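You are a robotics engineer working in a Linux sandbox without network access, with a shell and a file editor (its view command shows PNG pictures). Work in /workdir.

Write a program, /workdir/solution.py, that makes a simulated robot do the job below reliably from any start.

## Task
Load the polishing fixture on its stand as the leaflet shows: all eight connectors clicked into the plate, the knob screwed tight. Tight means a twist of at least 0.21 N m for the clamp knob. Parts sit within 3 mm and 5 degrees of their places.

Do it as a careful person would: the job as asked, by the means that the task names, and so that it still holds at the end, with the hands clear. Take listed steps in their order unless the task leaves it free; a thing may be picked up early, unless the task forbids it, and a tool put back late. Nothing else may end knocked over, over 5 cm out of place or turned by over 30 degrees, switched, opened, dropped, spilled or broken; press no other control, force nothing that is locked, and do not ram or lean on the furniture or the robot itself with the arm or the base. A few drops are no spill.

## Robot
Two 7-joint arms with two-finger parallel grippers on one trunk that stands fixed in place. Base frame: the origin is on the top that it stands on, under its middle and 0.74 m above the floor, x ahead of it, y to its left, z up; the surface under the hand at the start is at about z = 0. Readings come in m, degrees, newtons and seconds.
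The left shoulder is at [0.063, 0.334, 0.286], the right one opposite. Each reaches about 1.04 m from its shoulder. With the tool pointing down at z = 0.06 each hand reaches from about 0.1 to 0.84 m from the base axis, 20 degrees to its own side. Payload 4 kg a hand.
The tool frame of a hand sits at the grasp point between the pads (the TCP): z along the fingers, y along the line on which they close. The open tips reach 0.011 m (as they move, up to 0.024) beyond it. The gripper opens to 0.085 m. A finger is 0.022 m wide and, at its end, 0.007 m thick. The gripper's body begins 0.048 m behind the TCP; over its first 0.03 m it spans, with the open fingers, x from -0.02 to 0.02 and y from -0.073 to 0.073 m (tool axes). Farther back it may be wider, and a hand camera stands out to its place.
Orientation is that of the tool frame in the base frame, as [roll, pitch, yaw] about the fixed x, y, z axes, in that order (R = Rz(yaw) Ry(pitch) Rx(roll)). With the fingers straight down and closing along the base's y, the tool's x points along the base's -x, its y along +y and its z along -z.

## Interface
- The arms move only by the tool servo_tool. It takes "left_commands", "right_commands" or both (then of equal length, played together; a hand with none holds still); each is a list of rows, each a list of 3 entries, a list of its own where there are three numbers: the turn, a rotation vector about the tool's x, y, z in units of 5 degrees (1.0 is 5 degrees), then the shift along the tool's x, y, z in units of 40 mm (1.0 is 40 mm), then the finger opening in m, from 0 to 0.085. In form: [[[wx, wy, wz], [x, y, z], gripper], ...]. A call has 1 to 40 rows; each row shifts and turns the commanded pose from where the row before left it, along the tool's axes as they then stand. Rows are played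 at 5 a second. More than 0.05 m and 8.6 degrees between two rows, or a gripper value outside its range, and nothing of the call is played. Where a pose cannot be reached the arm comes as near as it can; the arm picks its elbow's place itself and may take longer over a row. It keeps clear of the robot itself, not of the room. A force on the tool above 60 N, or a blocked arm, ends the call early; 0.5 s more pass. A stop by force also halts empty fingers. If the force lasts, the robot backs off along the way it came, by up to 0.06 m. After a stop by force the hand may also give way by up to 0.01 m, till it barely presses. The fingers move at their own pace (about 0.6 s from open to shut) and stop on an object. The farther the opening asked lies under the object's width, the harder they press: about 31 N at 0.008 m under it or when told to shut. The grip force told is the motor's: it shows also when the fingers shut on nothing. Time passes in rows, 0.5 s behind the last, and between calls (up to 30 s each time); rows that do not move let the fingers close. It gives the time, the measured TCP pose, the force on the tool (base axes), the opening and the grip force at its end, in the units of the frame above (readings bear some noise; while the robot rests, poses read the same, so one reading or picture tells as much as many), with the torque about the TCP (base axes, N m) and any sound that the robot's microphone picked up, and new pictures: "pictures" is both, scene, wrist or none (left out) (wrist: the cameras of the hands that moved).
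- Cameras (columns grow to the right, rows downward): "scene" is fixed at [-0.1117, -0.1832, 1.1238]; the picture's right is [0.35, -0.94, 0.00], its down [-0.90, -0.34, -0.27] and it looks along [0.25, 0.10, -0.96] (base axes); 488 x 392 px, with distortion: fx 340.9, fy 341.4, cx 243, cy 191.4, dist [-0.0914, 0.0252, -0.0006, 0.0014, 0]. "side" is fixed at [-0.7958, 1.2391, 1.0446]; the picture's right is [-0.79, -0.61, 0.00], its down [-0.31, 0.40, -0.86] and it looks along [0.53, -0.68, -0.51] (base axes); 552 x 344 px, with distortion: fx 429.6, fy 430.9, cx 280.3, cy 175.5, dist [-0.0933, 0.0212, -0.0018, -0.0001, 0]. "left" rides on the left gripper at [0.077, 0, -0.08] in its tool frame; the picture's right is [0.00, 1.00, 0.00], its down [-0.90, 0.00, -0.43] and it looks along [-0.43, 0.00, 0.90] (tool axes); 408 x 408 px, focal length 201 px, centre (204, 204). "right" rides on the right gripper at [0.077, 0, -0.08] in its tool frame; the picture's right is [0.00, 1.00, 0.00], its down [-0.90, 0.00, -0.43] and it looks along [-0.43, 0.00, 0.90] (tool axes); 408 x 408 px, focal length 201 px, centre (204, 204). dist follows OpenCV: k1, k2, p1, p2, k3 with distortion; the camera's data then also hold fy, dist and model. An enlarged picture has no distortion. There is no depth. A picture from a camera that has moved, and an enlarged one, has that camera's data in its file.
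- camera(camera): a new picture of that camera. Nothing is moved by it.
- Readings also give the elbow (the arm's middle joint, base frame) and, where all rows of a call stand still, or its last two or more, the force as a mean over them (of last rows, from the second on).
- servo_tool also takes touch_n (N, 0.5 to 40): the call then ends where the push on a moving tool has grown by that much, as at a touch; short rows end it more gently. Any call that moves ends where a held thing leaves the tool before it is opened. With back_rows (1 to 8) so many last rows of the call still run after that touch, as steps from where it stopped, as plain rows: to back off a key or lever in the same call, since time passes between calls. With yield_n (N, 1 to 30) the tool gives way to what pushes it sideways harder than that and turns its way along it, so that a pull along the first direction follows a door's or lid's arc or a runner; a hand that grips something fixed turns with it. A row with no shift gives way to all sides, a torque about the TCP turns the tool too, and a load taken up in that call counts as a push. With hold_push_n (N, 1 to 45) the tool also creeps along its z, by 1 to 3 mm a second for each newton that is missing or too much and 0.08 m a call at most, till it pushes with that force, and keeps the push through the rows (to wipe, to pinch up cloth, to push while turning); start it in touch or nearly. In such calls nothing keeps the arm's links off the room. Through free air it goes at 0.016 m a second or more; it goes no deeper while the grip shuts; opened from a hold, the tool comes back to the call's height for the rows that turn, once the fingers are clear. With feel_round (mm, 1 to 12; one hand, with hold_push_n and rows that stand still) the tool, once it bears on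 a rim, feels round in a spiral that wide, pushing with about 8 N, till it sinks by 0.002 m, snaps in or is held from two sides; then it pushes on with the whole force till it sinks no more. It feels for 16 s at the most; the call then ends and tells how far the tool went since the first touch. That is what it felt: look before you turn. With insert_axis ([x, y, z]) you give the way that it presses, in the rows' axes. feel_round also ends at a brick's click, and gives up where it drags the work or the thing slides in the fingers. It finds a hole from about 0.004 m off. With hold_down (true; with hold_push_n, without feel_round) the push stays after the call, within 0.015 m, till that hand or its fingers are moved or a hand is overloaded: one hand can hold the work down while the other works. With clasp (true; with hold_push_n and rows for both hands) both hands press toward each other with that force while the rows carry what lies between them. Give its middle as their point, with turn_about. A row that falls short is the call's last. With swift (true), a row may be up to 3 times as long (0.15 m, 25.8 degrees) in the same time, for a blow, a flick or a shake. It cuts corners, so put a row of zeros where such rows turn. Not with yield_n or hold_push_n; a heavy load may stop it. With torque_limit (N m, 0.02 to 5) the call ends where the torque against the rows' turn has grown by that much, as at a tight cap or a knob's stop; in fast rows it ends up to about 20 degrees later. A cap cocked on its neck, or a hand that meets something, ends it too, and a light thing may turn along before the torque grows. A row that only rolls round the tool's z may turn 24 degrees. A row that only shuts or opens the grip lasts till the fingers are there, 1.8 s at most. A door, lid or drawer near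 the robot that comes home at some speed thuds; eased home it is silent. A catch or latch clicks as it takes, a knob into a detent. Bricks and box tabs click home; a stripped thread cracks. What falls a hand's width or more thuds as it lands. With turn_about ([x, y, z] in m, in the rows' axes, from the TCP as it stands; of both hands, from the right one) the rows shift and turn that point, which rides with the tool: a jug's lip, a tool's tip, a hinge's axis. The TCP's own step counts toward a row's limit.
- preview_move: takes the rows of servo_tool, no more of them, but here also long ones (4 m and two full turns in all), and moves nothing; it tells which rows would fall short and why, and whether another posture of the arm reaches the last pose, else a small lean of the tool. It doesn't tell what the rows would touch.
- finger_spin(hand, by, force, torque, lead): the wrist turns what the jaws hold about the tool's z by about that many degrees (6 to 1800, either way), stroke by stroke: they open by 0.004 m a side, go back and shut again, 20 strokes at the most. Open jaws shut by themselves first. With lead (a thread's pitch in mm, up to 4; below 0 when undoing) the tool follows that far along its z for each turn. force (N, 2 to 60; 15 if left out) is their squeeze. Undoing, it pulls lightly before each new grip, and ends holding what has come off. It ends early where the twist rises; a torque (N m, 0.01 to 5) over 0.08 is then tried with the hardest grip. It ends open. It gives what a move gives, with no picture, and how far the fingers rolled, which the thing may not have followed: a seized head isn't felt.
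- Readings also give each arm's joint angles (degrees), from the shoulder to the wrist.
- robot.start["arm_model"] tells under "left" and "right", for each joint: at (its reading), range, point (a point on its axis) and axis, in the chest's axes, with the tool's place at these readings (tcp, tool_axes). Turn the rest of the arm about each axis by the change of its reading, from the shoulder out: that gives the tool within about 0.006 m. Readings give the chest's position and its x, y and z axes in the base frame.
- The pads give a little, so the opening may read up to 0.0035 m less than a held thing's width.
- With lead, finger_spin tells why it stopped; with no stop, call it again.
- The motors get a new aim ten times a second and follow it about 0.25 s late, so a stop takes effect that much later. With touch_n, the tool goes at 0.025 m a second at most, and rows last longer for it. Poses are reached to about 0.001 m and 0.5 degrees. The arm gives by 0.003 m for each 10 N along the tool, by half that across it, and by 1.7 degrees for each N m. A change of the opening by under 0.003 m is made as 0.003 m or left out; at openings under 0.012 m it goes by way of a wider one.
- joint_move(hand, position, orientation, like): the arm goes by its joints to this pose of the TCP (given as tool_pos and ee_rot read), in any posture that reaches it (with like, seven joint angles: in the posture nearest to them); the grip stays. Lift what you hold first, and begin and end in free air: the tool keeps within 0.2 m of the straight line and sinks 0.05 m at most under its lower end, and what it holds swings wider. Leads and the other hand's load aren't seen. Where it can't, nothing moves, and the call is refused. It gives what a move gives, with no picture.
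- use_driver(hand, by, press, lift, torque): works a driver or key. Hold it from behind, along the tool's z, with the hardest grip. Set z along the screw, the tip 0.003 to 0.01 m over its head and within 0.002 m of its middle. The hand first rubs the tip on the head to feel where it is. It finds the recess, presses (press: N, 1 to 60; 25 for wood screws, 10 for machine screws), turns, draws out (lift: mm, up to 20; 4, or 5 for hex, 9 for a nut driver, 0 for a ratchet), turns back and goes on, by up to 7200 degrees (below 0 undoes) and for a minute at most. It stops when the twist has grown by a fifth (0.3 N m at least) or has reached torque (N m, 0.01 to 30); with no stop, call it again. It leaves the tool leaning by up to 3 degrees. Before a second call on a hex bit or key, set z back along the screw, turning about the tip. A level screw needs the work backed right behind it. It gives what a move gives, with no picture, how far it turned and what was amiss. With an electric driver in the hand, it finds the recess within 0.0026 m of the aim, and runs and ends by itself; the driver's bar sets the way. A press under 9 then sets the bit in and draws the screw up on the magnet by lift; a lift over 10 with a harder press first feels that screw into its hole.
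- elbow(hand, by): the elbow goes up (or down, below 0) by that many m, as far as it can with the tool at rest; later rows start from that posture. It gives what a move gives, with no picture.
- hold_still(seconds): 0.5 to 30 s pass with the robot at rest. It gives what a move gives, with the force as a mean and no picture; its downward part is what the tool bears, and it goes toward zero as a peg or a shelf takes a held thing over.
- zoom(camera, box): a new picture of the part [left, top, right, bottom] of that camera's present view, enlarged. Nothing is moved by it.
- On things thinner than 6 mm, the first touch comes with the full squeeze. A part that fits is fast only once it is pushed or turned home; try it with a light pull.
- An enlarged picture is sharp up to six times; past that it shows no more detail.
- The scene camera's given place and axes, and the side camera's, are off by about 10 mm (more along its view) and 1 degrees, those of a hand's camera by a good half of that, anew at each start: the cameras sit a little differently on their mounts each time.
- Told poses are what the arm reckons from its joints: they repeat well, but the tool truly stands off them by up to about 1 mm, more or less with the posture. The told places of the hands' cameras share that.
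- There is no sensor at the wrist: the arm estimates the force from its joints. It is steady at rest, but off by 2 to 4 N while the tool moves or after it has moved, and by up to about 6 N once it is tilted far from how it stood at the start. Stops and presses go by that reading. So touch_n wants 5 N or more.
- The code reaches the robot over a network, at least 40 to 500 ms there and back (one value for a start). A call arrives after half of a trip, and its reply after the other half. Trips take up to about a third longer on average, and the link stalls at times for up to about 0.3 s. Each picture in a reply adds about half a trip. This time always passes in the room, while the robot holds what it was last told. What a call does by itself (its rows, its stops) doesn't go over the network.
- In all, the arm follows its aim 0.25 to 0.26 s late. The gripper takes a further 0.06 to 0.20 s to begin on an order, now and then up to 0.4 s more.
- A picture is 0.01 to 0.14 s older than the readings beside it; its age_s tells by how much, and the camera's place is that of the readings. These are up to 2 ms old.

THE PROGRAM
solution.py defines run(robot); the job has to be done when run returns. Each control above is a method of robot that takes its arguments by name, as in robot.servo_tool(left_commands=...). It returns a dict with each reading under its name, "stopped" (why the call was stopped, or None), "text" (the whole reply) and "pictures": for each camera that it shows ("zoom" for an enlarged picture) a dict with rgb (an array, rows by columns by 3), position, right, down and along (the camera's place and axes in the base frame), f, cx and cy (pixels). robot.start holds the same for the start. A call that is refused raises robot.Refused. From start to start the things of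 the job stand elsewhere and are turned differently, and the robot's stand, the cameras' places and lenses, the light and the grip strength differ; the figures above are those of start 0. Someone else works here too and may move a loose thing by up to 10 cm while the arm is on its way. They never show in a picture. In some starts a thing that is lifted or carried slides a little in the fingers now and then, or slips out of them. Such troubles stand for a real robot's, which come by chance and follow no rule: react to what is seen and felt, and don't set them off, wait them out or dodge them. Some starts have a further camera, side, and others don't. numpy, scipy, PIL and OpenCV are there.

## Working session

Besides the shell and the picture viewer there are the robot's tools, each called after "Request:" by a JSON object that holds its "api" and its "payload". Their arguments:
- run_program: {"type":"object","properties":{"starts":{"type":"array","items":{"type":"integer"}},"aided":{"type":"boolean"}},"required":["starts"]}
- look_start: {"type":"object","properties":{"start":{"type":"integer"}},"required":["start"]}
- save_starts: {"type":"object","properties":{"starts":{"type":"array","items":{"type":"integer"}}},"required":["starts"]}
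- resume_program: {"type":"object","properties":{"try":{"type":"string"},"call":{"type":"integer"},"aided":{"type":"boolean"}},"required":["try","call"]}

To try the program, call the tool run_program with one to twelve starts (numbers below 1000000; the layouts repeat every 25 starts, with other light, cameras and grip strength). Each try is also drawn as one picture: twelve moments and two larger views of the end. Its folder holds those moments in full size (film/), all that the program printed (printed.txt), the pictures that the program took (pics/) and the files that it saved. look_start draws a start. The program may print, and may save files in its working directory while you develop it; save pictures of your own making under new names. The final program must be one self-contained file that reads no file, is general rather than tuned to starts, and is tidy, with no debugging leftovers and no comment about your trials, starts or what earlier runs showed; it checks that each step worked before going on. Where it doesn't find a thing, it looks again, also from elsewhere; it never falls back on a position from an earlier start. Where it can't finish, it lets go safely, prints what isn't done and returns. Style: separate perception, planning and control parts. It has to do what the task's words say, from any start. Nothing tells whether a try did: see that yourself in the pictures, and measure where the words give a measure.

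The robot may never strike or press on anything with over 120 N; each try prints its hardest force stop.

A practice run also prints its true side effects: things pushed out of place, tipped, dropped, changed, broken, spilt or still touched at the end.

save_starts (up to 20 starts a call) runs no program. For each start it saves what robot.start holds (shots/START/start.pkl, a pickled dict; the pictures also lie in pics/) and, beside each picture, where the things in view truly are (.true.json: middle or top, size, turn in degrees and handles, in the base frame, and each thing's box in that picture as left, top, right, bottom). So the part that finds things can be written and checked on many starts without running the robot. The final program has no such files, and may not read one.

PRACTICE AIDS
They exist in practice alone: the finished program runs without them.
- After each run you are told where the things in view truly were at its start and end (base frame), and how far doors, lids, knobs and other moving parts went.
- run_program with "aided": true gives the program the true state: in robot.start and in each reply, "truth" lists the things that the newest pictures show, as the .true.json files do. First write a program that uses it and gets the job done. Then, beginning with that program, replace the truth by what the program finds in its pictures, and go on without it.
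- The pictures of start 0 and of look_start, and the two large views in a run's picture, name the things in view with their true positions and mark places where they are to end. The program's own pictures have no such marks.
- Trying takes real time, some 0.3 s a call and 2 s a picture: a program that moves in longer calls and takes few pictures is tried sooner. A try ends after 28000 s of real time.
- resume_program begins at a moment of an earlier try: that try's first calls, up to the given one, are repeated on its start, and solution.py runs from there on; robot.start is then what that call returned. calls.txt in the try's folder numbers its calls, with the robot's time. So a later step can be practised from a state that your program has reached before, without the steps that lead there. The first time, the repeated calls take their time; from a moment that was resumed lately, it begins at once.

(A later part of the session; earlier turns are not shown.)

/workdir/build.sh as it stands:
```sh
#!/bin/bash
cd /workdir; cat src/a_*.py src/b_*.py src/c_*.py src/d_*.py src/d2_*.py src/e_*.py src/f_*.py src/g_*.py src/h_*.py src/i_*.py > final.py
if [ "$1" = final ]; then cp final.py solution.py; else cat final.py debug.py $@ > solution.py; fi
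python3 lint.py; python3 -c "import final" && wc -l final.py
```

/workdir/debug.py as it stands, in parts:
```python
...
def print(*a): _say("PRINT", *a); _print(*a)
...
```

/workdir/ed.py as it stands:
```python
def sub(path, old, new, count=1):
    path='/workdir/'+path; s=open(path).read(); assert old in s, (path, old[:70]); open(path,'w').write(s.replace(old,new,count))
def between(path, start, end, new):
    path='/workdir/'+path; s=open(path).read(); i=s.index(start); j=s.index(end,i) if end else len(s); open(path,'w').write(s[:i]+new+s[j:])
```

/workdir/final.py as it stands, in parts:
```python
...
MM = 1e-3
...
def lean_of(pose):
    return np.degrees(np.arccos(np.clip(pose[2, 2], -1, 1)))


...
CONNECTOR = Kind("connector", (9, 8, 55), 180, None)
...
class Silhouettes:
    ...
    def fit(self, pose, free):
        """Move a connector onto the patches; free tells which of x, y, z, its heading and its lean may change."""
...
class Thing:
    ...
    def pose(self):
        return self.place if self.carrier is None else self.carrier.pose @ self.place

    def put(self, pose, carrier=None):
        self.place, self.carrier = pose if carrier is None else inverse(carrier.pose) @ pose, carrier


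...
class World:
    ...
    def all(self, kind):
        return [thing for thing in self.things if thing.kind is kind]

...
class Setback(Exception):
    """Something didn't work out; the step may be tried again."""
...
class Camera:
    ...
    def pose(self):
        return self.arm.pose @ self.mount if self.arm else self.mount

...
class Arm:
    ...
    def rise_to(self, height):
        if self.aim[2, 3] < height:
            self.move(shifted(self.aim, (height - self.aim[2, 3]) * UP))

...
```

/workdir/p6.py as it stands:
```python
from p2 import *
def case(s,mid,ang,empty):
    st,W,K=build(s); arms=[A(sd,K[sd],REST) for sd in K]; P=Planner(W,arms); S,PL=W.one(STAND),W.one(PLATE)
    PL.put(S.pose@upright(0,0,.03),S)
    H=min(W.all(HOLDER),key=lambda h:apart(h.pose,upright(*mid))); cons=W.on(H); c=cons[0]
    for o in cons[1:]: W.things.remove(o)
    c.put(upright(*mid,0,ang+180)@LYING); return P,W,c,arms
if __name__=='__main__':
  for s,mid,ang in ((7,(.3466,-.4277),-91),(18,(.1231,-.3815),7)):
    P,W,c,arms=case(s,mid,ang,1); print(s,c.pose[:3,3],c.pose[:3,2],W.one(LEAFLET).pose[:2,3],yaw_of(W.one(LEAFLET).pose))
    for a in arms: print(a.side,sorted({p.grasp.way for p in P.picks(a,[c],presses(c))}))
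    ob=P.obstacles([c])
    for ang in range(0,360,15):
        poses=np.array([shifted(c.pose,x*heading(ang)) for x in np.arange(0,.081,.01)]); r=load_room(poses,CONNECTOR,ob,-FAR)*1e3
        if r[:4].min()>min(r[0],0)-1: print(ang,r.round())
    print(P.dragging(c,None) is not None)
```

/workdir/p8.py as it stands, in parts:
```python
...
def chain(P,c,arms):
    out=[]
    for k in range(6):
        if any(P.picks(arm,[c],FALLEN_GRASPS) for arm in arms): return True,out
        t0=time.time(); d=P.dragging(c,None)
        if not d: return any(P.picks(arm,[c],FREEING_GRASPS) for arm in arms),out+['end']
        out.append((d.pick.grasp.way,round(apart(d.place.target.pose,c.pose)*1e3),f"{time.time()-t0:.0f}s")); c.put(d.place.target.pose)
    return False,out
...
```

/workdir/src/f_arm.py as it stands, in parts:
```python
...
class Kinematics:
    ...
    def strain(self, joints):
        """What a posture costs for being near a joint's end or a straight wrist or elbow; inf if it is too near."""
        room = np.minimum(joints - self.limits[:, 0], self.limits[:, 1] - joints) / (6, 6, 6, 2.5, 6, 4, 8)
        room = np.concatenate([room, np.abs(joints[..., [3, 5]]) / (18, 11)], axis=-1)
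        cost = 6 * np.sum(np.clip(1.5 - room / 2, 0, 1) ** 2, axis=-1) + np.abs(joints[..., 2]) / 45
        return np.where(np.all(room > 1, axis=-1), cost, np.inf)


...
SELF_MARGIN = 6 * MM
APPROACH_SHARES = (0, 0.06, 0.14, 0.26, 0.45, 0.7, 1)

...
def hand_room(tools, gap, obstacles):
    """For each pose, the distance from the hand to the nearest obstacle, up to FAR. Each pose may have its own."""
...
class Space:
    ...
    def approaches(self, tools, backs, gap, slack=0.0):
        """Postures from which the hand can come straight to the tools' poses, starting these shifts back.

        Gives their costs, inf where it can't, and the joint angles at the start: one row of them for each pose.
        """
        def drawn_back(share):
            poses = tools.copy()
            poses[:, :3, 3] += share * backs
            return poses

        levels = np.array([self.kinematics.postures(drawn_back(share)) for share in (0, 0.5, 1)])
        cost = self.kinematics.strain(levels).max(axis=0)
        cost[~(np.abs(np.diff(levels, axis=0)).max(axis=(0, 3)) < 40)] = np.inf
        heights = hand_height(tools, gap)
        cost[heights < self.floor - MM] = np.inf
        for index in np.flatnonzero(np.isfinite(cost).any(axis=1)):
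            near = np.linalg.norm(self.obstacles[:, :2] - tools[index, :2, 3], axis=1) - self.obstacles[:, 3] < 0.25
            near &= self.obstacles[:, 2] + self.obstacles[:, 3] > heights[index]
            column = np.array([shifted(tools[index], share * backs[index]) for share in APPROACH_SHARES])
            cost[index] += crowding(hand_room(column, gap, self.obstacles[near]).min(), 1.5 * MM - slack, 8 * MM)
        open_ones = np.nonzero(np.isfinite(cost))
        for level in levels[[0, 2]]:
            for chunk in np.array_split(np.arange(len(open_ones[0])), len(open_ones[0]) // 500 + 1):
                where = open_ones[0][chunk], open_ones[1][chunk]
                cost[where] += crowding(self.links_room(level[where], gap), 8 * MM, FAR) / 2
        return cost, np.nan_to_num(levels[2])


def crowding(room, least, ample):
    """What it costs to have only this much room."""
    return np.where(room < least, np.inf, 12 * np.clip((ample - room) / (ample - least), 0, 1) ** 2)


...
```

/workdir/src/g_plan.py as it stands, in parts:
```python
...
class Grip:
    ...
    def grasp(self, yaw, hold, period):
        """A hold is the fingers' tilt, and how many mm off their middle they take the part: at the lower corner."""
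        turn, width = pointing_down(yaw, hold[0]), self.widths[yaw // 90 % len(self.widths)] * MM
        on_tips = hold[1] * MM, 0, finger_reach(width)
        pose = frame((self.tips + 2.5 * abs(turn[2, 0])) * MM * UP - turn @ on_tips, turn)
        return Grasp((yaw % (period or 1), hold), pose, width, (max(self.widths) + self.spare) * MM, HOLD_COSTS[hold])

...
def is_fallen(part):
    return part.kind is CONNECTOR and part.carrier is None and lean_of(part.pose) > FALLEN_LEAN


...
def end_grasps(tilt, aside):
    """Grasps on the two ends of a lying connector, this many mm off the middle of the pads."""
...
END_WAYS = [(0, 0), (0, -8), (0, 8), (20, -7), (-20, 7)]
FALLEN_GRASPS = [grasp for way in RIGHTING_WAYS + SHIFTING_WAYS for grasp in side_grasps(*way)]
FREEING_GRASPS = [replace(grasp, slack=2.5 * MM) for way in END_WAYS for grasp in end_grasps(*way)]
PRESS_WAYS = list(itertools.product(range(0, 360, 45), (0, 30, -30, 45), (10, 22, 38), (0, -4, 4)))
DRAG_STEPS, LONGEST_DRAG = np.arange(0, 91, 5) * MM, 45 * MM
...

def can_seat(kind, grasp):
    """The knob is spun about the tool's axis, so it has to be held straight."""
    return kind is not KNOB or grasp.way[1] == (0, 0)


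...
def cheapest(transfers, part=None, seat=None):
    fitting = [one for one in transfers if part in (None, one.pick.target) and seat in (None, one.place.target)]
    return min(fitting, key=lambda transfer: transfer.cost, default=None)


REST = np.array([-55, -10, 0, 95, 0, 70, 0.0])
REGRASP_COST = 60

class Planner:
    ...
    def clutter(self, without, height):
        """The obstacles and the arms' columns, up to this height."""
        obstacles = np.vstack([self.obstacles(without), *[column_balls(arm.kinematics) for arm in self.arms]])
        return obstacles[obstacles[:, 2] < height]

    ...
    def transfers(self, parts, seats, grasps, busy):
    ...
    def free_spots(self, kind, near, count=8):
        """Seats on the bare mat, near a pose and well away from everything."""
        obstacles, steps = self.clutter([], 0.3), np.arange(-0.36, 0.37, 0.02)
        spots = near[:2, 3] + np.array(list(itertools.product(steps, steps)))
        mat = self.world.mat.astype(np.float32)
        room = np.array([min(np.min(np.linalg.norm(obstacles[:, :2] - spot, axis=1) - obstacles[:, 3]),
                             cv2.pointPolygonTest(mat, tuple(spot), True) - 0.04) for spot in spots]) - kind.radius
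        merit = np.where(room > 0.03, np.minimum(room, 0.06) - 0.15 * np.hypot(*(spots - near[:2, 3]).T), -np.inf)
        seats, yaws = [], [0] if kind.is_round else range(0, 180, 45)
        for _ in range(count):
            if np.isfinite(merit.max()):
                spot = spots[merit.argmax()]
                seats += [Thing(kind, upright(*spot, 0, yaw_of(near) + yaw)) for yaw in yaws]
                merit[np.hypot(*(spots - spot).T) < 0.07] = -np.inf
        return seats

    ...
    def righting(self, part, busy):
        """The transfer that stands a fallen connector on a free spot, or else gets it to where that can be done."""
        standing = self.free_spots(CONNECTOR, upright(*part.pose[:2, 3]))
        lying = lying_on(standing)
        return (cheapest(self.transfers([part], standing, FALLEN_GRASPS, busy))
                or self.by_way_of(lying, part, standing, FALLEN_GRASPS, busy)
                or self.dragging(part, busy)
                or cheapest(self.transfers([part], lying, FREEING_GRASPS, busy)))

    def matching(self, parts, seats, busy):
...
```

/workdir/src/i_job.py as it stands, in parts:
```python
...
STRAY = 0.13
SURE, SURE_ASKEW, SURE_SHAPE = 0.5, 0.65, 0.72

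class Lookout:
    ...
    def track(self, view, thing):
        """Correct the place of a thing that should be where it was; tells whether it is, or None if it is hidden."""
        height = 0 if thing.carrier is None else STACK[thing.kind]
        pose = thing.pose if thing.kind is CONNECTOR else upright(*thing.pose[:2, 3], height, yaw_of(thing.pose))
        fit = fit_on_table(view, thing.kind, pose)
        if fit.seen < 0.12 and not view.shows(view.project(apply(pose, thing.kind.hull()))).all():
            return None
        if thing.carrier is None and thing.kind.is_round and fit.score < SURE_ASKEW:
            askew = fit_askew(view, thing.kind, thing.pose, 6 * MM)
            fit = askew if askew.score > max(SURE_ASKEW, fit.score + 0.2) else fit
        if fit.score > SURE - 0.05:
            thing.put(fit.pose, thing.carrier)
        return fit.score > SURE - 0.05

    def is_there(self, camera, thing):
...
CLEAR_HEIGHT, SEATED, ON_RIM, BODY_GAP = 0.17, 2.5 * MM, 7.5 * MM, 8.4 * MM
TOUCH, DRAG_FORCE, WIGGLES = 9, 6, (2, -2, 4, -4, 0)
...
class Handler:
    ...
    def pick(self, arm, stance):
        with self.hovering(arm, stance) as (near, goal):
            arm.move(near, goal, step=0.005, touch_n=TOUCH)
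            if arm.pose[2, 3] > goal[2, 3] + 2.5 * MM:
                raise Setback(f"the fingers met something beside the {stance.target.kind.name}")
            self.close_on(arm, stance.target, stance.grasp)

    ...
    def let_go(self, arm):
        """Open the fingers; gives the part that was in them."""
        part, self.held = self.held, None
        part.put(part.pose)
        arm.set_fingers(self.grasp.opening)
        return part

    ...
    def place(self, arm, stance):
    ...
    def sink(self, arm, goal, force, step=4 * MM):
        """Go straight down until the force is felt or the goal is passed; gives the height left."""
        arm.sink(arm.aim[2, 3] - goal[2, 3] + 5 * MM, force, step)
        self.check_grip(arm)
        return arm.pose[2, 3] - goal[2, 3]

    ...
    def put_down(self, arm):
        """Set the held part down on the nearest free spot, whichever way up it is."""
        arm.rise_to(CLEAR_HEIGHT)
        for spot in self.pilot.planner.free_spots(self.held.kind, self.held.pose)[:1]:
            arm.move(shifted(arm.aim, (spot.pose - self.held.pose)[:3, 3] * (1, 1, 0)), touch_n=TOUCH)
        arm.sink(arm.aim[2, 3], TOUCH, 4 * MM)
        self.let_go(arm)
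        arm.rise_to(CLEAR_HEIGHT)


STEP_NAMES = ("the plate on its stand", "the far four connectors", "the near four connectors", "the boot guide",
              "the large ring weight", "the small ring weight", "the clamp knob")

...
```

```bash
cd /workdir; cat > t.py <<'E'
from ed import *
F='src/f_arm.py'; G='src/g_plan.py'; P='src/i_job.py'
sub(F,'''            cost[index] += crowding(hand_room(column, gap, self.obstacles[near]).min(), 1.5 * MM - slack, 8 * MM)
''','''            rooms = hand_room(column, gap, self.obstacles[near]) + slack * (APPROACH_SHARES < GUARDED_SHARE)
            cost[index] += crowding(rooms.min(), 1.5 * MM, 8 * MM)
''')
sub(F,'APPROACH_SHARES = (0, 0.06, 0.14, 0.26, 0.45, 0.7, 1)','APPROACH_SHARES, GUARDED_SHARE = np.array([0, 0.06, 0.14, 0.26, 0.45, 0.7, 1]), 0.4')
sub(F,'''        Gives their costs, inf where it can't, and the joint angles at the start: one row of them for each pose.
''','''        Gives their costs, inf where it can't, and the joint angles at the start: one row of them for each pose.
        The last share of the way is guarded by touch, so there the room may fall short by the slack.
''')
sub(F,'''        """What a posture costs for being near a joint's end or a straight wrist or elbow; inf if it is too near."""
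''','''        """What a posture costs for being near a joint's end or a straight wrist or elbow; inf if it is too near.

        One that is swung far round costs more, as the way into it leads behind the mast.
        """
''')
sub(F,'''        return np.where(np.all(room > 1, axis=-1), cost, np.inf)
''','''        return np.where(np.all(room > 1, axis=-1), cost + 1.5 * np.maximum(np.abs(joints[..., 0]) - 125, 0), np.inf)
''')
sub(G,'''FREEING_GRASPS = [replace(grasp, slack=2.5 * MM) for way in END_WAYS for grasp in end_grasps(*way)]
''','''FREEING_GRASPS = [grasp for way in END_WAYS for grasp in end_grasps(*way)]
''')
sub(G,'''def can_seat(''','''def with_slack(grasps, slack):
    return [replace(grasp, slack=slack) for grasp in grasps]


def can_seat(''')
sub(G,'''                or cheapest(self.transfers([part], lying, FREEING_GRASPS, busy)))
''','''                or cheapest(self.transfers([part], lying, with_slack(FREEING_GRASPS, 2.5 * MM), busy))
                or cheapest(self.transfers([part], lying, with_slack(FALLEN_GRASPS, 3 * MM), busy))
                or cheapest(self.transfers([part], lying, with_slack(FREEING_GRASPS, 9 * MM), busy)))
''')
between(G,'''        """Seats on the bare mat, near a pose and well away from everything."""''','''        room = np.array([min(np.min(''','''        """Seats on the bare mat ahead of the robot, near a pose and well away from everything."""
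        obstacles, mat = self.clutter([], 0.3), self.world.mat.astype(np.float32)
        low, high = np.maximum(mat.min(axis=0), (NEAREST_SPOT, -np.inf)), mat.max(axis=0)
        spots = np.array(list(itertools.product(*[np.arange(*ends, 0.02) for ends in zip(low, high)])), float)
''')
sub(G,'REGRASP_COST = 60','REGRASP_COST, NEAREST_SPOT = 60, 0.11')
sub(P,'''        if fit.score > SURE - 0.05:
            thing.put(fit.pose, thing.carrier)
        return fit.score > SURE - 0.05
''','''        is_seen = fit.score > (FAINT if thing.kind is CONNECTOR else SURE - 0.05)
        if is_seen:
            thing.put(fit.pose, thing.carrier)
        return is_seen
''')
sub(P,'SURE, SURE_ASKEW, SURE_SHAPE = 0.5, 0.65, 0.72','FAINT, SURE, SURE_ASKEW, SURE_SHAPE = 0.27, 0.5, 0.65, 0.72')
sub(P,'''        arm.sink(arm.aim[2, 3], TOUCH, 4 * MM)
        self.let_go(arm)
        arm.rise_to(CLEAR_HEIGHT)
''','''        arm.sink(arm.aim[2, 3], TOUCH, 4 * MM)
        if arm.stopped:
            self.let_go(arm)
        arm.rise_to(CLEAR_HEIGHT)
        if self.held:
            raise Setback(f"there is nothing under the {self.held.kind.name}")
''')
E
python3 t.py; ./build.sh | tail -3; cat > p11.py <<'E'
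from p6 import *
for s,mid,ang in ((6,(.422,-.139),-76),(6,(.4235,-.139),-76),(3,(.052,.026),85),(3,(.052,.026),-95),(7,(.3466,-.4277),-91),(18,(.1231,-.3815),7)):
    P,W,c,arms=case(s,mid,ang,1)
    for a in arms: a.gap=.017
    print(s,mid,W.mat.round(2).tolist())
    for k in range(5):
        t0=time.time(); t=P.righting(c,None)
        if not t: print('  None',round(time.time()-t0)); break
        print('  ',t.arm.side,t.pick.grasp.way,round(t.pick.grasp.width*1e3),'slack',t.pick.grasp.slack*1e3,t.place.target.pose[:3,3].round(3),round(lean_of(t.place.target.pose)),t.pick.joints.round(),t.place.joints.round(),round(t.cost),f"{time.time()-t0:.0f}s")
        c.put(t.place.target.pose)
        if not is_fallen(c): break
E
python3 p11.py
```

```text
long lines []
DUPLICATES []
2435 final.py
6 (0.422, -0.139) [[0.63, -0.58], [0.71, -0.51], [0.69, 0.46], [0.61, 0.6], [-0.05, 0.59], [-0.08, 0.56], [-0.08, -0.44], [0.01, -0.59]]
   left (0, 8, 0) 55 slack 9.000000000000002 [ 0.35 -0.12  0.  ] 90 [ 53.  45.   0.  66.  -0.  69. 113.] [ 59.  40.   0.  75.  -0.  65. 121.] 16 12s
   right (52, 3) 8 slack 0.0 [ 0.35 -0.25  0.  ] 0 [ -2.  18.   0. 131. -55.  48. -43.] [  79.   46.   45.  105.   11.   73. -131.] 15 1s
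6 (0.4235, -0.139) [[0.63, -0.58], [0.71, -0.51], [0.69, 0.46], [0.61, 0.6], [-0.05, 0.59], [-0.08, 0.56], [-0.08, -0.44], [0.01, -0.59]]
   left (0, 8, 0) 55 slack 9.000000000000002 [ 0.35 -0.12  0.  ] 90 [ 53.  45.   0.  66.  -0.  69. 113.] [ 59.  40.   0.  75.  -0.  65. 121.] 18 8s
   right (52, 3) 8 slack 0.0 [ 0.35 -0.25  0.  ] 0 [ -2.  18.   0. 131. -55.  48. -43.] [  79.   46.   45.  105.   11.   73. -131.] 15 1s
3 (0.052, 0.026) [[0.57, 0.6], [0.16, 0.57], [-0.08, 0.43], [-0.08, -0.39], [0.14, -0.58], [0.44, -0.58], [0.72, -0.25], [0.72, 0.46]]
  None 5
3 (0.052, 0.026) [[0.57, 0.6], [0.16, 0.57], [-0.08, 0.43], [-0.08, -0.39], [0.14, -0.58], [0.44, -0.58], [0.72, -0.25], [0.72, 0.46]]
  None 5
7 (0.3466, -0.4277) [[0.49, 0.31], [0.17, 0.36], [-0.08, 0.18], [-0.08, -0.79], [0.57, -0.78], [0.71, -0.74], [0.71, 0.05]]
   right (270, 0, 22, -4) 0 slack 1.5 [ 0.34 -0.36  0.  ] 90 [ -72.   24.  -70.  123. -150.  -52.  -16.] [ -68.   20.  -70.  126. -155.  -50.  -19.] 34 5s
   right (0, 0, 0) 55 slack 2.5 [ 0.37 -0.57  0.  ] 90 [ -67.   23.  -70.  126. -151.  -50.  -22.] [ -74.   28.  -45.  109. -156.  -53.  -28.] 20 5s
   right (52, 3) 8 slack 0.0 [ 0.27 -0.69  0.  ] 0 [-68.  30.   0. 108. -39.  65. -42.] [ -15.   59.   45.   72.    3.   94. -126.] 14 1s
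18 (0.1231, -0.3815) [[0.71, 0.5], [-0.08, 0.5], [-0.08, -0.69], [0.7, -0.69]]
   right (315, -30, 38, 0) 0 slack 1.5 [ 0.1  -0.43  0.  ] 90 [-92.  25. -70. 134.  14.  67. -30.] [-81.  19. -45. 130.  12.  67. -12.] 45 4s
   right (52, 3) 8 slack 0.0 [ 0.37 -0.53  0.  ] 0 [-33.  17. -20. 135.  19.  67.   6.] [-114.   60.  -70.  111.    5.   50.   96.] 18 0s
```

```bash
cd /workdir && ls && ls runs | tail -15 && wc -l src/*.py && cat build.sh
```

```text
base0.py
build.sh
cal0.pkl
cals.pkl
clicks.py
debug.py
debug.txt
dev.py
ed.py
emb.py
exp.py
exp_drag.py
exp_drop2.py
exp_drop3.py
exp_drop4.py
exp_drop5.py
exp_jm.py
fb.py
final.py
fit0.py
found.pkl
held_cases.pkl
hv.py
j1.py
j2.py
k1.py
lay.py
lint.py
lv.py
m1.py
m10.py
m11.py
m12.py
m13.py
m14.py
m15.py
m16.py
m17.py
m18.py
m19.py
m2.py
m20.py
m21.py
m22.py
m23.py
m24.py
m25.py
m26.py
m27.py
m28.py
m29.py
m3.py
m30.py
m31.py
m32.py
m33.py
m34.py
m35.py
m36.py
m37.py
m38.py
m39.py
m4.py
m40.py
m41.py
m42.py
m43.py
m5.py
m6.py
m7.py
m8.py
m9.py
mkx.py
mounts.py
old
p1.py
p10.py
p11.py
p2.py
p3.py
p4.py
p5.py
p5a.txt
p5b.txt
p6.py
p7.py
p8.py
p9.py
par0.pkl
pics
runs
s1.py
s2.py
s2a.txt
s2b.txt
s3.py
s4.py
s5.py
s6.py
shots
show.py
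sm.py
solution.py
src
start0
t.py
t_gap.py
t_q.py
tools.py
v
walls.pkl
xbase.py
044_start4
044_start6
044_start7
045_start10
045_start11
045_start12
045_start13
045_start15
045_start17
045_start19
045_start28
045_start5
045_start6
045_start8
045_start9
   129 src/a_geom.py
   209 src/b_view.py
   137 src/c_parts.py
   216 src/d2_conn.py
   170 src/d_search.py
    49 src/e_world.py
   292 src/f_arm.py
   452 src/g_plan.py
   189 src/h_control.py
   592 src/i_job.py
  2435 total
#!/bin/bash
cd /workdir; cat src/a_*.py src/b_*.py src/c_*.py src/d_*.py src/d2_*.py src/e_*.py src/f_*.py src/g_*.py src/h_*.py src/i_*.py > final.py
if [ "$1" = final ]; then cp final.py solution.py; else cat final.py debug.py $@ > solution.py; fi
python3 lint.py; python3 -c "import final" && wc -l final.py
```

```bash
cd /workdir && (timeout 500 python3 p2.py "range(20)" 2>&1 | tail -25); python3 lint.py 2>&1 | tail -20
```

```text
== 0 [ 0.25 -0.  ] travel 117 cpu 12 stage/switch/tilted [0, 4, 6] helps
== 1 [ 0.26 -0.  ] travel 114 cpu 10 stage/switch/tilted [0, 3, 4] helps
== 2 [ 0.25 -0.24] travel 174 cpu 14 stage/switch/tilted [1, 6, 6] helps
== 3 [ 0.26 -0.  ] travel 106 cpu 10 stage/switch/tilted [0, 3, 4] helps
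== 4 [0.21 0.05] travel 125 cpu 12 stage/switch/tilted [0, 3, 6] helps
== 5 [ 0.25 -0.2 ] travel 202 cpu 17 stage/switch/tilted [2, 8, 8] helps
== 6 [0.25 0.  ] travel 110 cpu 9 stage/switch/tilted [0, 4, 4] helps
== 7 [ 0.25 -0.2 ] travel 200 cpu 24 stage/switch/tilted [3, 8, 6] helps
== 8 [0.21 0.05] travel 125 cpu 8 stage/switch/tilted [0, 2, 4] helps
== 9 [ 0.25 -0.  ] travel 143 cpu 16 stage/switch/tilted [1, 5, 4] helps
== 10 [ 0.25 -0.1 ] travel 159 cpu 13 stage/switch/tilted [0, 5, 4] helps
== 11 [ 0.25 -0.  ] travel 102 cpu 10 stage/switch/tilted [0, 2, 4] helps
== 12 [ 0.25 -0.  ] travel 102 cpu 8 stage/switch/tilted [0, 2, 3] helps
== 13 [0.2 0.1] travel 106 cpu 10 stage/switch/tilted [0, 3, 1] helps
== 14 [ 0.25 -0.24] travel 161 cpu 16 stage/switch/tilted [2, 8, 3] helps
== 15 [0.25 0.  ] travel 119 cpu 10 stage/switch/tilted [0, 4, 6] helps
== 16 [ 0.25 -0.2 ] travel 175 cpu 15 stage/switch/tilted [2, 8, 7] helps
== 17 [0.2  0.05] travel 104 cpu 8 stage/switch/tilted [0, 2, 4] helps
== 18 [ 0.25 -0.1 ] travel 125 cpu 8 stage/switch/tilted [0, 3, 4] helps
== 19 [ 0.25 -0.  ] travel 125 cpu 9 stage/switch/tilted [0, 4, 5] helps
unused local ways transfers
unused local obstacles free_spots
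unused local there by_way_of
unused local onward by_way_of
unused local angle roomier_spots
unused local busy plucking
unused local point viewpoint
unused local heights viewpoint
unused local seeker is_free
unused local share search_connector
unused local centre scan_closely
unused local holder survey
unused local joined open_ends
unused local guide leaflet_steps
unused local side sockets
unused globals ['end_grasps', 'side_grasps']
unknown attrs {'x': 734}
unused attrs []
long lines []
DUPLICATES []
```

```bash
cd /workdir && cat src/a_geom.py src/b_view.py src/c_parts.py
```

```text
"""Load the polishing fixture: plate, eight connectors, boot guide, two ring weights, clamp knob.

The file has four parts. Perception turns pictures into poses of parts, planning turns poses into
grasps and paths, control drives the arms, and the job runs the steps of the leaflet and checks each.
Lengths are in metres and angles in degrees, unless a name or a docstring says millimetres.
"""
import copy
import itertools
from contextlib import contextmanager
from dataclasses import dataclass, field, replace
from functools import partial

import cv2
import numpy as np
from scipy import ndimage
from scipy.optimize import least_squares, linear_sum_assignment
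from scipy.spatial.transform import Rotation

cv2.setNumThreads(1)

MM = 1e-3
UP = np.array([0.0, 0.0, 1.0])
WIDEST = 0.085


# ======================================================================================================
# Geometry
# ======================================================================================================

def frame(position=(0, 0, 0), turn=None):
    pose = np.eye(4)
    pose[:3, 3] = position
    if turn is not None:
        pose[:3, :3] = turn
    return pose


def turning(vector):
    """The matrix of a rotation vector in degrees."""
    return cv2.Rodrigues(np.radians(np.asarray(vector, float)))[0]


def rotations(axis, angles):
    cross = np.cross(np.eye(3), axis)
    angles = np.radians(angles)[..., None, None]
    return np.eye(3) + np.sin(angles) * cross + (1 - np.cos(angles)) * (cross @ cross)


def turn_vector(turn):
    return Rotation.from_matrix(turn).as_rotvec(degrees=True)


def upright(x, y, z=0.0, yaw=0.0):
    return frame((x, y, z), turning((0, 0, yaw)))


def inverse(pose):
    return frame(-pose[:3, :3].T @ pose[:3, 3], pose[:3, :3].T)


def apply(pose, points):
    return np.asarray(points) @ pose[:3, :3].T + pose[:3, 3]


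def shifted(pose, by):
    return frame(pose[:3, 3] + by, pose[:3, :3])


def yaw_of(pose):
    return np.degrees(np.arctan2(pose[1, 0], pose[0, 0]))


def turned_like(pose, other, period):
    """The pose spun by whole periods, or freely if there is none, until it is nearest to the other."""
    spin = yaw_of(inverse(pose) @ other)
    return pose @ upright(0, 0, 0, period * round(spin / period) if period else spin)


def lean_of(pose):
    return np.degrees(np.arccos(np.clip(pose[2, 2], -1, 1)))


def heading(angle):
    return np.array([np.cos(np.radians(angle)), np.sin(np.radians(angle)), 0.0])


def unit(vectors):
    return vectors / np.maximum(np.linalg.norm(vectors, axis=-1, keepdims=True), 1e-12)


def apart(one, other):
    """The level distance between two poses."""
    return np.hypot(*(one[:2, 3] - other[:2, 3]))


def pointing_down(yaw, tilt=0.0):
    """Tool axes with the camera side towards yaw; a positive tilt raises the camera side."""
    return turning((0, 0, yaw)) @ np.diag([1.0, -1.0, -1.0]) @ turning((0, tilt, 0))


def box(x, y, z):
    """The two corners of a box whose ranges are given in millimetres."""
    return np.sort(np.array([x, y, z], float), axis=1).T * MM


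def box_corners(low, high):
    return np.array(list(itertools.product(*zip(low, high))))


def ring_points(radius, height, count=16):
    return np.array([radius * heading(angle) + height * UP for angle in np.arange(count) * 360 / count])


def finger_reach(gap):
    """How far the fingertips stand beyond the TCP."""
    return np.sqrt(57.15 ** 2 - (gap / 2 / MM - 5.6) ** 2) * MM - 32.35 * MM


def finger_boxes(gap):
    """The fingers, their links and the palm as boxes in the tool frame."""
    half, tip, shut = gap / 2 / MM, finger_reach(gap) / MM, 1 - gap / WIDEST
    spans = [(11, (half, half + 7), (tip - 12, tip)), (11, (half, half + 14), (tip - 42, tip - 11)),
             (20, (0, 20), (-80, -48)), (20, (0, 40), (-80, -62))]
    for width, start, end in ((19.5, (half + 8.3, tip - 45.5), (13.2, -77)),
                              (14, (half + 25.7, tip - 51), (62 - 7 * shut, -87 + 24 * shut))):
        joints = np.linspace(start, end, 4)
        for ends in zip(joints, joints[1:]):
            spans.append((width, *zip(np.min(ends, axis=0) - 6.5, np.max(ends, axis=0) + 6.5)))
    return np.array([box((-width, width), side * np.array(y), z) for width, y, z in spans for side in (-1, 1)])


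# ======================================================================================================
# Perception
# ======================================================================================================

SIGHT_LINE = frame((0.077, 0.0, -0.08), turning((0, -25.5, 0)))


def told_pose(picture):
    axes = np.stack([picture["right"], picture["down"], picture["along"]], axis=1)
    return frame(picture["position"], Rotation.from_matrix(axes).as_matrix())


class View:
    """A picture and the pose of its camera; a hand's picture also knows the tool's pose and the fingers' gap."""

    def __init__(self, picture, pose, tool=None, gap=None):
        self.image = picture["rgb"].astype(np.float32)
        self.pose, self.tool, self.gap = pose, tool, gap
        self.focal = np.array([picture["f"], picture.get("fy", picture["f"])])
        self.centre = np.array([picture["cx"], picture["cy"]]) - 0.5
        self.distortion = picture.get("dist")
        self.size = np.array(self.image.shape[1::-1])
        self.free = np.ones(self.image.shape[:2], np.uint8)
        if gap is not None:
            for low, high in finger_boxes(gap):
                self.hide(apply(self.tool, box_corners(low - MM, high + MM)))

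    @property
    def eye(self):
        return self.pose[:3, 3]

    def hide(self, points):
        """Leave out what lies behind a convex body."""
        pixels = np.clip(self.project(points), -1e4, 1e4)
        cv2.fillConvexPoly(self.free, cv2.convexHull(np.round(pixels).astype(np.int32)), 0)

    def project(self, points):
        local = (points - self.eye) @ self.pose[:3, :3]
        flat = local[..., :2] / np.maximum(local[..., 2:], 1e-4)
        if self.distortion is not None:
            k1, k2, p1, p2, k3 = self.distortion
            x, y = np.moveaxis(np.clip(flat, -2, 2), -1, 0)
            r2 = x * x + y * y
            scale = 1 + r2 * (k1 + r2 * (k2 + r2 * k3))
            flat = np.stack([x * scale + 2 * p1 * x * y + p2 * (r2 + 2 * x * x),
                             y * scale + 2 * p2 * x * y + p1 * (r2 + 2 * y * y)], axis=-1)
        return flat * self.focal + self.centre

    def shows(self, pixels, border=2):
        inside = np.clip(pixels, border, self.size - 1 - border)
        column, row = np.moveaxis(inside.astype(int), -1, 0)
        return np.all(inside == pixels, axis=-1) & (self.free[row, column] > 0)

    def brightness(self):
        return np.log(self.image.mean(axis=2) + 15)

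    def is_blue(self):
        image = cv2.GaussianBlur(self.image, None, 0.8)
        return (image @ np.float32([-0.5, -0.5, 1]) > 0.11 * (image.sum(axis=2) + 30)).astype(np.float32)

    def pixels_per_mm(self, point):
        return self.focal[0] * MM / max((point - self.eye) @ self.pose[:3, 2], 0.01)


def sample(image, pixels):
    return cv2.remap(image, pixels.astype(np.float32), None, cv2.INTER_LINEAR, borderMode=cv2.BORDER_REPLICATE)


class Outline:
    """Sample points on the edges of a part, in its own frame.

    Each has a tangent and an outward normal. Its contrast is 1 where the picture is brighter outside
    the edge, -1 where it is darker and 0 where either can be. Its facing is 1 if the edge shows only
    while its normal faces the camera, -1 if only while it faces away, and 0 if it always shows.
    """

    def __init__(self, *pieces):
        self.rows = np.vstack(pieces)
        self.points = self.rows[:, 0:3] * MM
        self.tangents, self.normals = self.rows[:, 3:6], self.rows[:, 6:9]
        self.contrast, self.facing = self.rows[:, 9], self.rows[:, 10]


def edge_rows(points, tangents, normals, contrast, facing):
    ones = np.ones((len(points), 1))
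    return np.hstack([points, ones * tangents, ones * normals, ones * contrast, ones * facing])


def line_edge(start, end, normal, count, contrast=0, facing=0):
    """Samples on a straight edge given in millimetres."""
    tangent = unit(np.subtract(end, start, dtype=float))
    return edge_rows(np.linspace(start, end, count), tangent, normal, contrast, facing)


def circle_edge(centre, radius, count, contrast=0, facing=0):
    """Samples on a level circle given in millimetres."""
    normals = np.array([heading(angle) for angle in np.arange(count) * 360 / count])
    return edge_rows(np.add(centre, radius * normals), np.cross(UP, normals), normals, contrast, facing)


def polygon_edge(centre, sides, count, contrast=0, facing=0):
    """Samples on a level polygon; each side is (direction, distance, half length) in millimetres."""
    rows = []
    for direction, distance, half in sides:
        normal, along = heading(direction), heading(direction + 90) * half * 0.8
        middle = np.add(centre, normal * distance)
        rows.append(line_edge(middle - along, middle + along, normal, count, contrast, facing))
    return np.vstack(rows)


def rectangle_edge(centre, length, width, count, contrast=0, facing=0):
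    x, y = length / 2, width / 2
    sides = [(0, x, y), (90, y, x), (180, x, y), (270, y, x)]
    return polygon_edge(centre, sides, count, contrast, facing)


def block_edge(centre, length, width, height, count, contrast):
    """The silhouette of a block: its foot on the near sides, its top on the far ones."""
    return np.vstack([rectangle_edge(centre, length, width, count, contrast, 1),
                      rectangle_edge(np.add(centre, height * UP), length, width, count, contrast, -1)])


def slope_kernel(offsets):
    weights = offsets * np.exp(-offsets * offsets / 1.3)
    return weights[None] / np.sum(offsets * weights)


PROFILE_STEP = 0.5
SLOPE_KERNEL = slope_kernel(np.arange(-5, 6) * PROFILE_STEP)
FAINTEST_EDGE = 2.0


def find_edges(view, outline, pose, window):
    """Look across each visible sample for an edge.

    Gives the samples' indices, the normals in the picture, the pixels found and whether one was found.
    """
    points, turn = apply(pose, outline.points), pose[:3, :3].T
    normals = outline.normals @ turn
    pixels = view.project(points)
    visible = view.shows(pixels) & (outline.facing * np.sum((view.eye - points) * normals, axis=1) >= 0)
    index = np.flatnonzero(visible)
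    if not len(index):
        return index, np.zeros((0, 2)), np.zeros((0, 2)), np.zeros(0, bool)
    points, pixels = points[index], pixels[index]
    along = unit(view.project(points + 1e-4 * outline.tangents[index] @ turn) - pixels)
    across = along[:, ::-1] * (1, -1)
    outward = view.project(points + 1e-4 * normals[index]) - pixels
    across *= np.where(np.sum(across * outward, axis=1) < 0, -1, 1)[:, None]
    reach = int(window / PROFILE_STEP) + 6
    offsets = np.arange(-reach, reach + 1) * PROFILE_STEP
    line = pixels[:, None] + across[:, None] * offsets[:, None]
    profile = sum(sample(view.image, line + side * along[:, None]) for side in (-1.2, 0, 1.2)) / 3
    slope = cv2.filter2D(profile, -1, SLOPE_KERNEL)[:, 5:-5]
    strength = np.sqrt(np.mean(slope ** 2, axis=2))
    left, middle, right, offsets = strength[:, :-2], strength[:, 1:-1], strength[:, 2:], offsets[6:-6]
    peak = (middle >= left) & (middle > right) & (middle > FAINTEST_EDGE)
    peak &= outline.contrast[index, None] * slope[:, 1:-1].sum(axis=2) >= 0
    merit = peak * np.sqrt(middle) * np.exp(-0.5 * (offsets / window) ** 2)
    best = np.arange(len(index)), merit.argmax(axis=1)
    nudge = 0.5 * (left[best] - right[best]) / np.minimum(left[best] - 2 * middle[best] + right[best], -1e-6)
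    found = pixels + across * (offsets[best[1]] + PROFILE_STEP * np.clip(nudge, -1, 1))[:, None]
    return index, across, found, peak[best]


@dataclass
class Fit:
    """A fitted pose, the share of the visible samples that lie on an edge, and the share that is visible."""
    pose: np.ndarray
    score: float
    seen: float


def fit_outline(views, outline, pose, spread, windows, axes=None, tolerance=0.8):
    """Move an outline onto the edges in the views.

    spread tells how far the pose may be off along (mm) and about (degrees) the given axes, the base's
    by default. windows are the pixels searched to either side, round by round.
    """
    axes = np.eye(3) if axes is None else axes
    spread = np.maximum(spread, 1e-4)
    change = np.zeros(6)

    def moved(by):
        return frame(pose[:3, 3] + axes @ by[:3] * MM, turning(axes @ by[3:]) @ pose[:3, :3])

    def misses(by):
        at = moved(by)
        return np.concatenate([np.sum((view.project(apply(at, outline.points[index])) - found) * across, axis=1)
                               for view, (index, across, found, _) in zip(views, edges)])

    for window in windows:
        edges = [find_edges(view, outline, moved(change), window) for view in views]
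        found_any = np.concatenate([edge[3] for edge in edges])
        if found_any.sum() < 5:
            return Fit(moved(change), 0.0, 0.0)
        miss = misses(change)
        jacobian = np.stack([(misses(change + 0.01 * step) - miss) / 0.01 for step in np.eye(6)], axis=1)
        step = np.zeros(6)
        for scale in window * np.array([1.0, 0.5, 0.3, 0.2, 0.15, 0.15]):
            weight = found_any / (1 + ((miss + jacobian @ step) / scale) ** 2) ** 2 / max(scale, 0.6) ** 2
            normal = (jacobian.T * weight) @ jacobian + np.diag(spread ** -2.0)
            step = -np.linalg.solve(normal, (jacobian.T * weight) @ miss + change / spread ** 2)
        change += step
    on_edge = found_any & (np.abs(misses(change)) < tolerance)
    expected = len(views) * np.sum(np.where(outline.facing == 0, 1.0, 0.5))
    return Fit(moved(change), float(on_edge.mean()), len(on_edge) / expected)


SOCKET_SPOTS = np.array([48 * heading(22.5 + 45 * k) for k in range(8)])
SLOT_SPOTS = np.array([(42 * (k - 1.5), 0, 0) for k in range(4)])


def slab_edge(length, width, height, chamfer, count, contrast):
    return block_edge((0, 0, chamfer), length, width, height - 2 * chamfer, count, contrast)


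def pedestal_edge(height, distance):
    return polygon_edge((0, 0, height), [(11.25 + 22.5 * k, distance, 7.2) for k in range(16)], 2, -1)


def ring_outline(radius):
    return Outline(circle_edge((0, 0, 13.8), radius - 0.1, 48), circle_edge((0, 0, 14), 6.7, 20, 1, -1),
                   circle_edge((0, 0, 14), 6.7, 20, 0, 1))


STAND_OUTLINE = Outline(slab_edge(160, 110, 8, 2, 18, 1), pedestal_edge(30, 36.3), pedestal_edge(29, 37.3))
PLATE_OUTLINE = Outline(circle_edge((0, 0, 10), 64.92, 80, 0, -1), circle_edge((0, 0, 10), 64.92, 40, 0, 1),
                        *[block_edge(spot + 10 * UP, 15.22, 14.2, 3, 4, 1) for spot in SOCKET_SPOTS],
                        *[circle_edge((side * 26, 0, 10), 4.58, 12) for side in (-1, 1)])
GUIDE_OUTLINE = Outline(circle_edge((0, 0, 4), 62, 80, 0, -1), circle_edge((0, 0, 0), 62, 80, 0, 1),
                        *[circle_edge(spot + 4 * UP, 5.25, 12, 1) for spot in SOCKET_SPOTS])
HOLDER_OUTLINE = Outline(slab_edge(170, 44, 8, 1.5, 10, 0),
                         *[rectangle_edge(spot + 17 * UP, 16.78, 15.8, 4, -1) for spot in SLOT_SPOTS])
KNOB_OUTLINE = Outline(circle_edge((0, 0, 14), 15.5, 60, 1, -1), circle_edge((0, 0, 6), 15.85, 60, 1, 1))
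KNOB_CAP_OUTLINE = Outline(circle_edge((0, 0, 17.4), 12.3, 40), circle_edge((0, 0, 16.2), 13.52, 40),
                           circle_edge((0, 0, 6), 15.85, 30, 1, 1))


def open_fingers_outline(gap):
    """The edges of both open fingertips that the hand's own camera sees, in the tool frame."""
    half = gap / 2 / MM
    pieces = []
    for side in (-1, 1):
        def at(x, out, z):
            return x, side * (half + out), z
        pieces += [line_edge(at(-10.73, 0, -24), at(-10.73, 0, 4), (-1, 0, 0), 20, 1),
                   line_edge(at(-5.5, 0, 11.32), at(5.5, 0, 11.32), (0, 0, 1), 10, 1),
                   line_edge(at(11.24, 1.53, -24.5), at(11.24, 1.5, 3), (0, side, 0), 20, 1),
                   line_edge(at(11.24, 6.57, -24.5), at(11.24, 6.53, -3), (0, side, 0), 16, -1),
                   line_edge(at(11.24, 2, -26), at(11.24, 5.5, -26), (0, 0, 1), 8),
                   line_edge(at(9.7, 1.5, 10), at(9.7, 5.5, 10), (0, 0, 1), 8),
                   line_edge(at(6.5, 14.17, -22), at(6.5, 14.15, -12), (0, side, 0), 8, 1)]
    return Outline(*pieces)


def edge_support(view, channel, outline, poses, reach):
    """For each pose, how well a channel of the picture changes across the outline, reach pixels to either side."""
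    grey = cv2.GaussianBlur(channel, None, reach / 2)
    turns = poses[:, :3, :3].transpose(0, 2, 1)
    points, normals = outline.points @ turns + poses[:, None, :3, 3], outline.normals @ turns
    pixels = view.project(points)
    across = unit(view.project(points + 1e-4 * outline.tangents @ turns) - pixels)[..., ::-1] * (1, -1)
    across *= np.sign(np.sum(across * (view.project(points + 1e-4 * normals) - pixels), axis=-1, keepdims=True)) * reach
    step = sample(grey, pixels + across) - sample(grey, pixels - across)
    step = np.where(outline.contrast == 0, np.abs(step), outline.contrast * step)
    visible = view.shows(pixels) & (outline.facing * np.sum((view.eye - points) * normals, axis=-1) >= 0)
    return np.mean(np.tanh(step / 0.3) * visible, axis=1)


def find_mount(views):
    """Where the camera truly sits on the hand, from enlarged views of the open fingers."""
    outline, tool = open_fingers_outline(views[0].gap), views[0].tool
    for view in views:
        view.free[:] = 1
    across, along = np.arange(-10, 11) * 1.5 * MM, np.arange(-15, 16) * 2 * MM
    fits = []
    for depths in np.array_split(along, 10):
        shifts = np.array(list(itertools.product(across, across, depths))) @ views[0].pose[:3, :3].T
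        poses = np.array([shifted(tool, shift) for shift in shifts])
        start = poses[np.argmax(sum(edge_support(view, view.brightness(), outline, poses, 5) for view in views))]
        fits.append(fit_outline(views, outline, start, (5, 5, 5, 0.7, 0.7, 0.7), (8, 6, 4, 3, 2, 2), tool[:3, :3]))
    best = max(fits, key=lambda fit: fit.score * fit.seen)
    return inverse(best.pose) @ views[0].pose, best.score


def board_outline():
    foot, top, side = np.array(LEAFLET_FOOT), np.array(LEAFLET_TOP), np.array([210.0, 0, 0])
    up = unit(top - foot)
    sides = [line_edge(foot + sign * side + 10 * up, top + sign * side - 10 * up, (sign, 0, 0), 20) for sign in (-1, 1)]
    return Outline(line_edge(foot - 0.95 * side, foot + 0.95 * side, -up, 30),
                   line_edge(top - 0.95 * side, top + 0.95 * side, up, 20), *sides)


LEAFLET_FOOT, LEAFLET_TOP = (0, -96.5, 2), (0, 54.5, 265)


@dataclass(frozen=True, eq=False)
class Kind:
    """What a kind of part looks like.

    size is its length, width and height in mm, and it repeats after period degrees. A round part's
    profile lists radii and heights that enclose it. Its edges stray from its outline by rough mm.
    Shifted lengthwise by one of its echoes, it looks much the same.
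    """
    name: str
    size: tuple
    period: float
    outline: Outline
    profile: tuple = ()
    rough: float = 0.3
    echoes: tuple = ()

    @property
    def is_round(self):
        return bool(self.profile)

    @property
    def radius(self):
        return (self.size[0] if self.is_round else np.hypot(*self.size[:2])) / 2 * MM

    def covers(self, point):
        """Whether a point, given in the part's frame, lies over its footprint."""
        if self.is_round:
            return np.hypot(*point[:2]) < self.radius
        return np.all(np.abs(point[:2]) < np.multiply(self.size[:2], MM / 2))

    def hull(self, grow=0.0):
        """Points that enclose the part, with grow mm to spare."""
        if self.is_round:
            return np.vstack([ring_points(radius + grow, height) for radius, height in self.profile]) * MM
        length, width, height = np.add(self.size, (2 * grow, 2 * grow, grow))
        return box_corners((-length / 2, -width / 2, -grow), (length / 2, width / 2, height)) * MM


STAND = Kind("stand", (160, 110, 40), 180, STAND_OUTLINE)
HOLDER = Kind("connector holder", (170, 44, 17), 180, HOLDER_OUTLINE, echoes=(-42, 42))
PLATE = Kind("polishing plate", (130, 130, 95), 180, PLATE_OUTLINE, ((65, 0), (65, 13), (6, 95)))
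GUIDE = Kind("boot guide", (124, 124, 28.5), 45, GUIDE_OUTLINE, ((62, 0), (62, 4), (15, 28.5)))
LARGE_RING = Kind("large ring weight", (56, 56, 14), 0, ring_outline(28), ((28, 0), (28, 14)))
SMALL_RING = Kind("small ring weight", (42, 42, 14), 0, ring_outline(21), ((21, 0), (21, 14)))
KNOB = Kind("clamp knob", (32, 32, 18), 0, KNOB_OUTLINE, ((16, 0), (16, 18)), 0.5)
CONNECTOR = Kind("connector", (9, 8, 55), 180, None)
LEAFLET = Kind("leaflet", (420, 193, 265), 360, board_outline())
```

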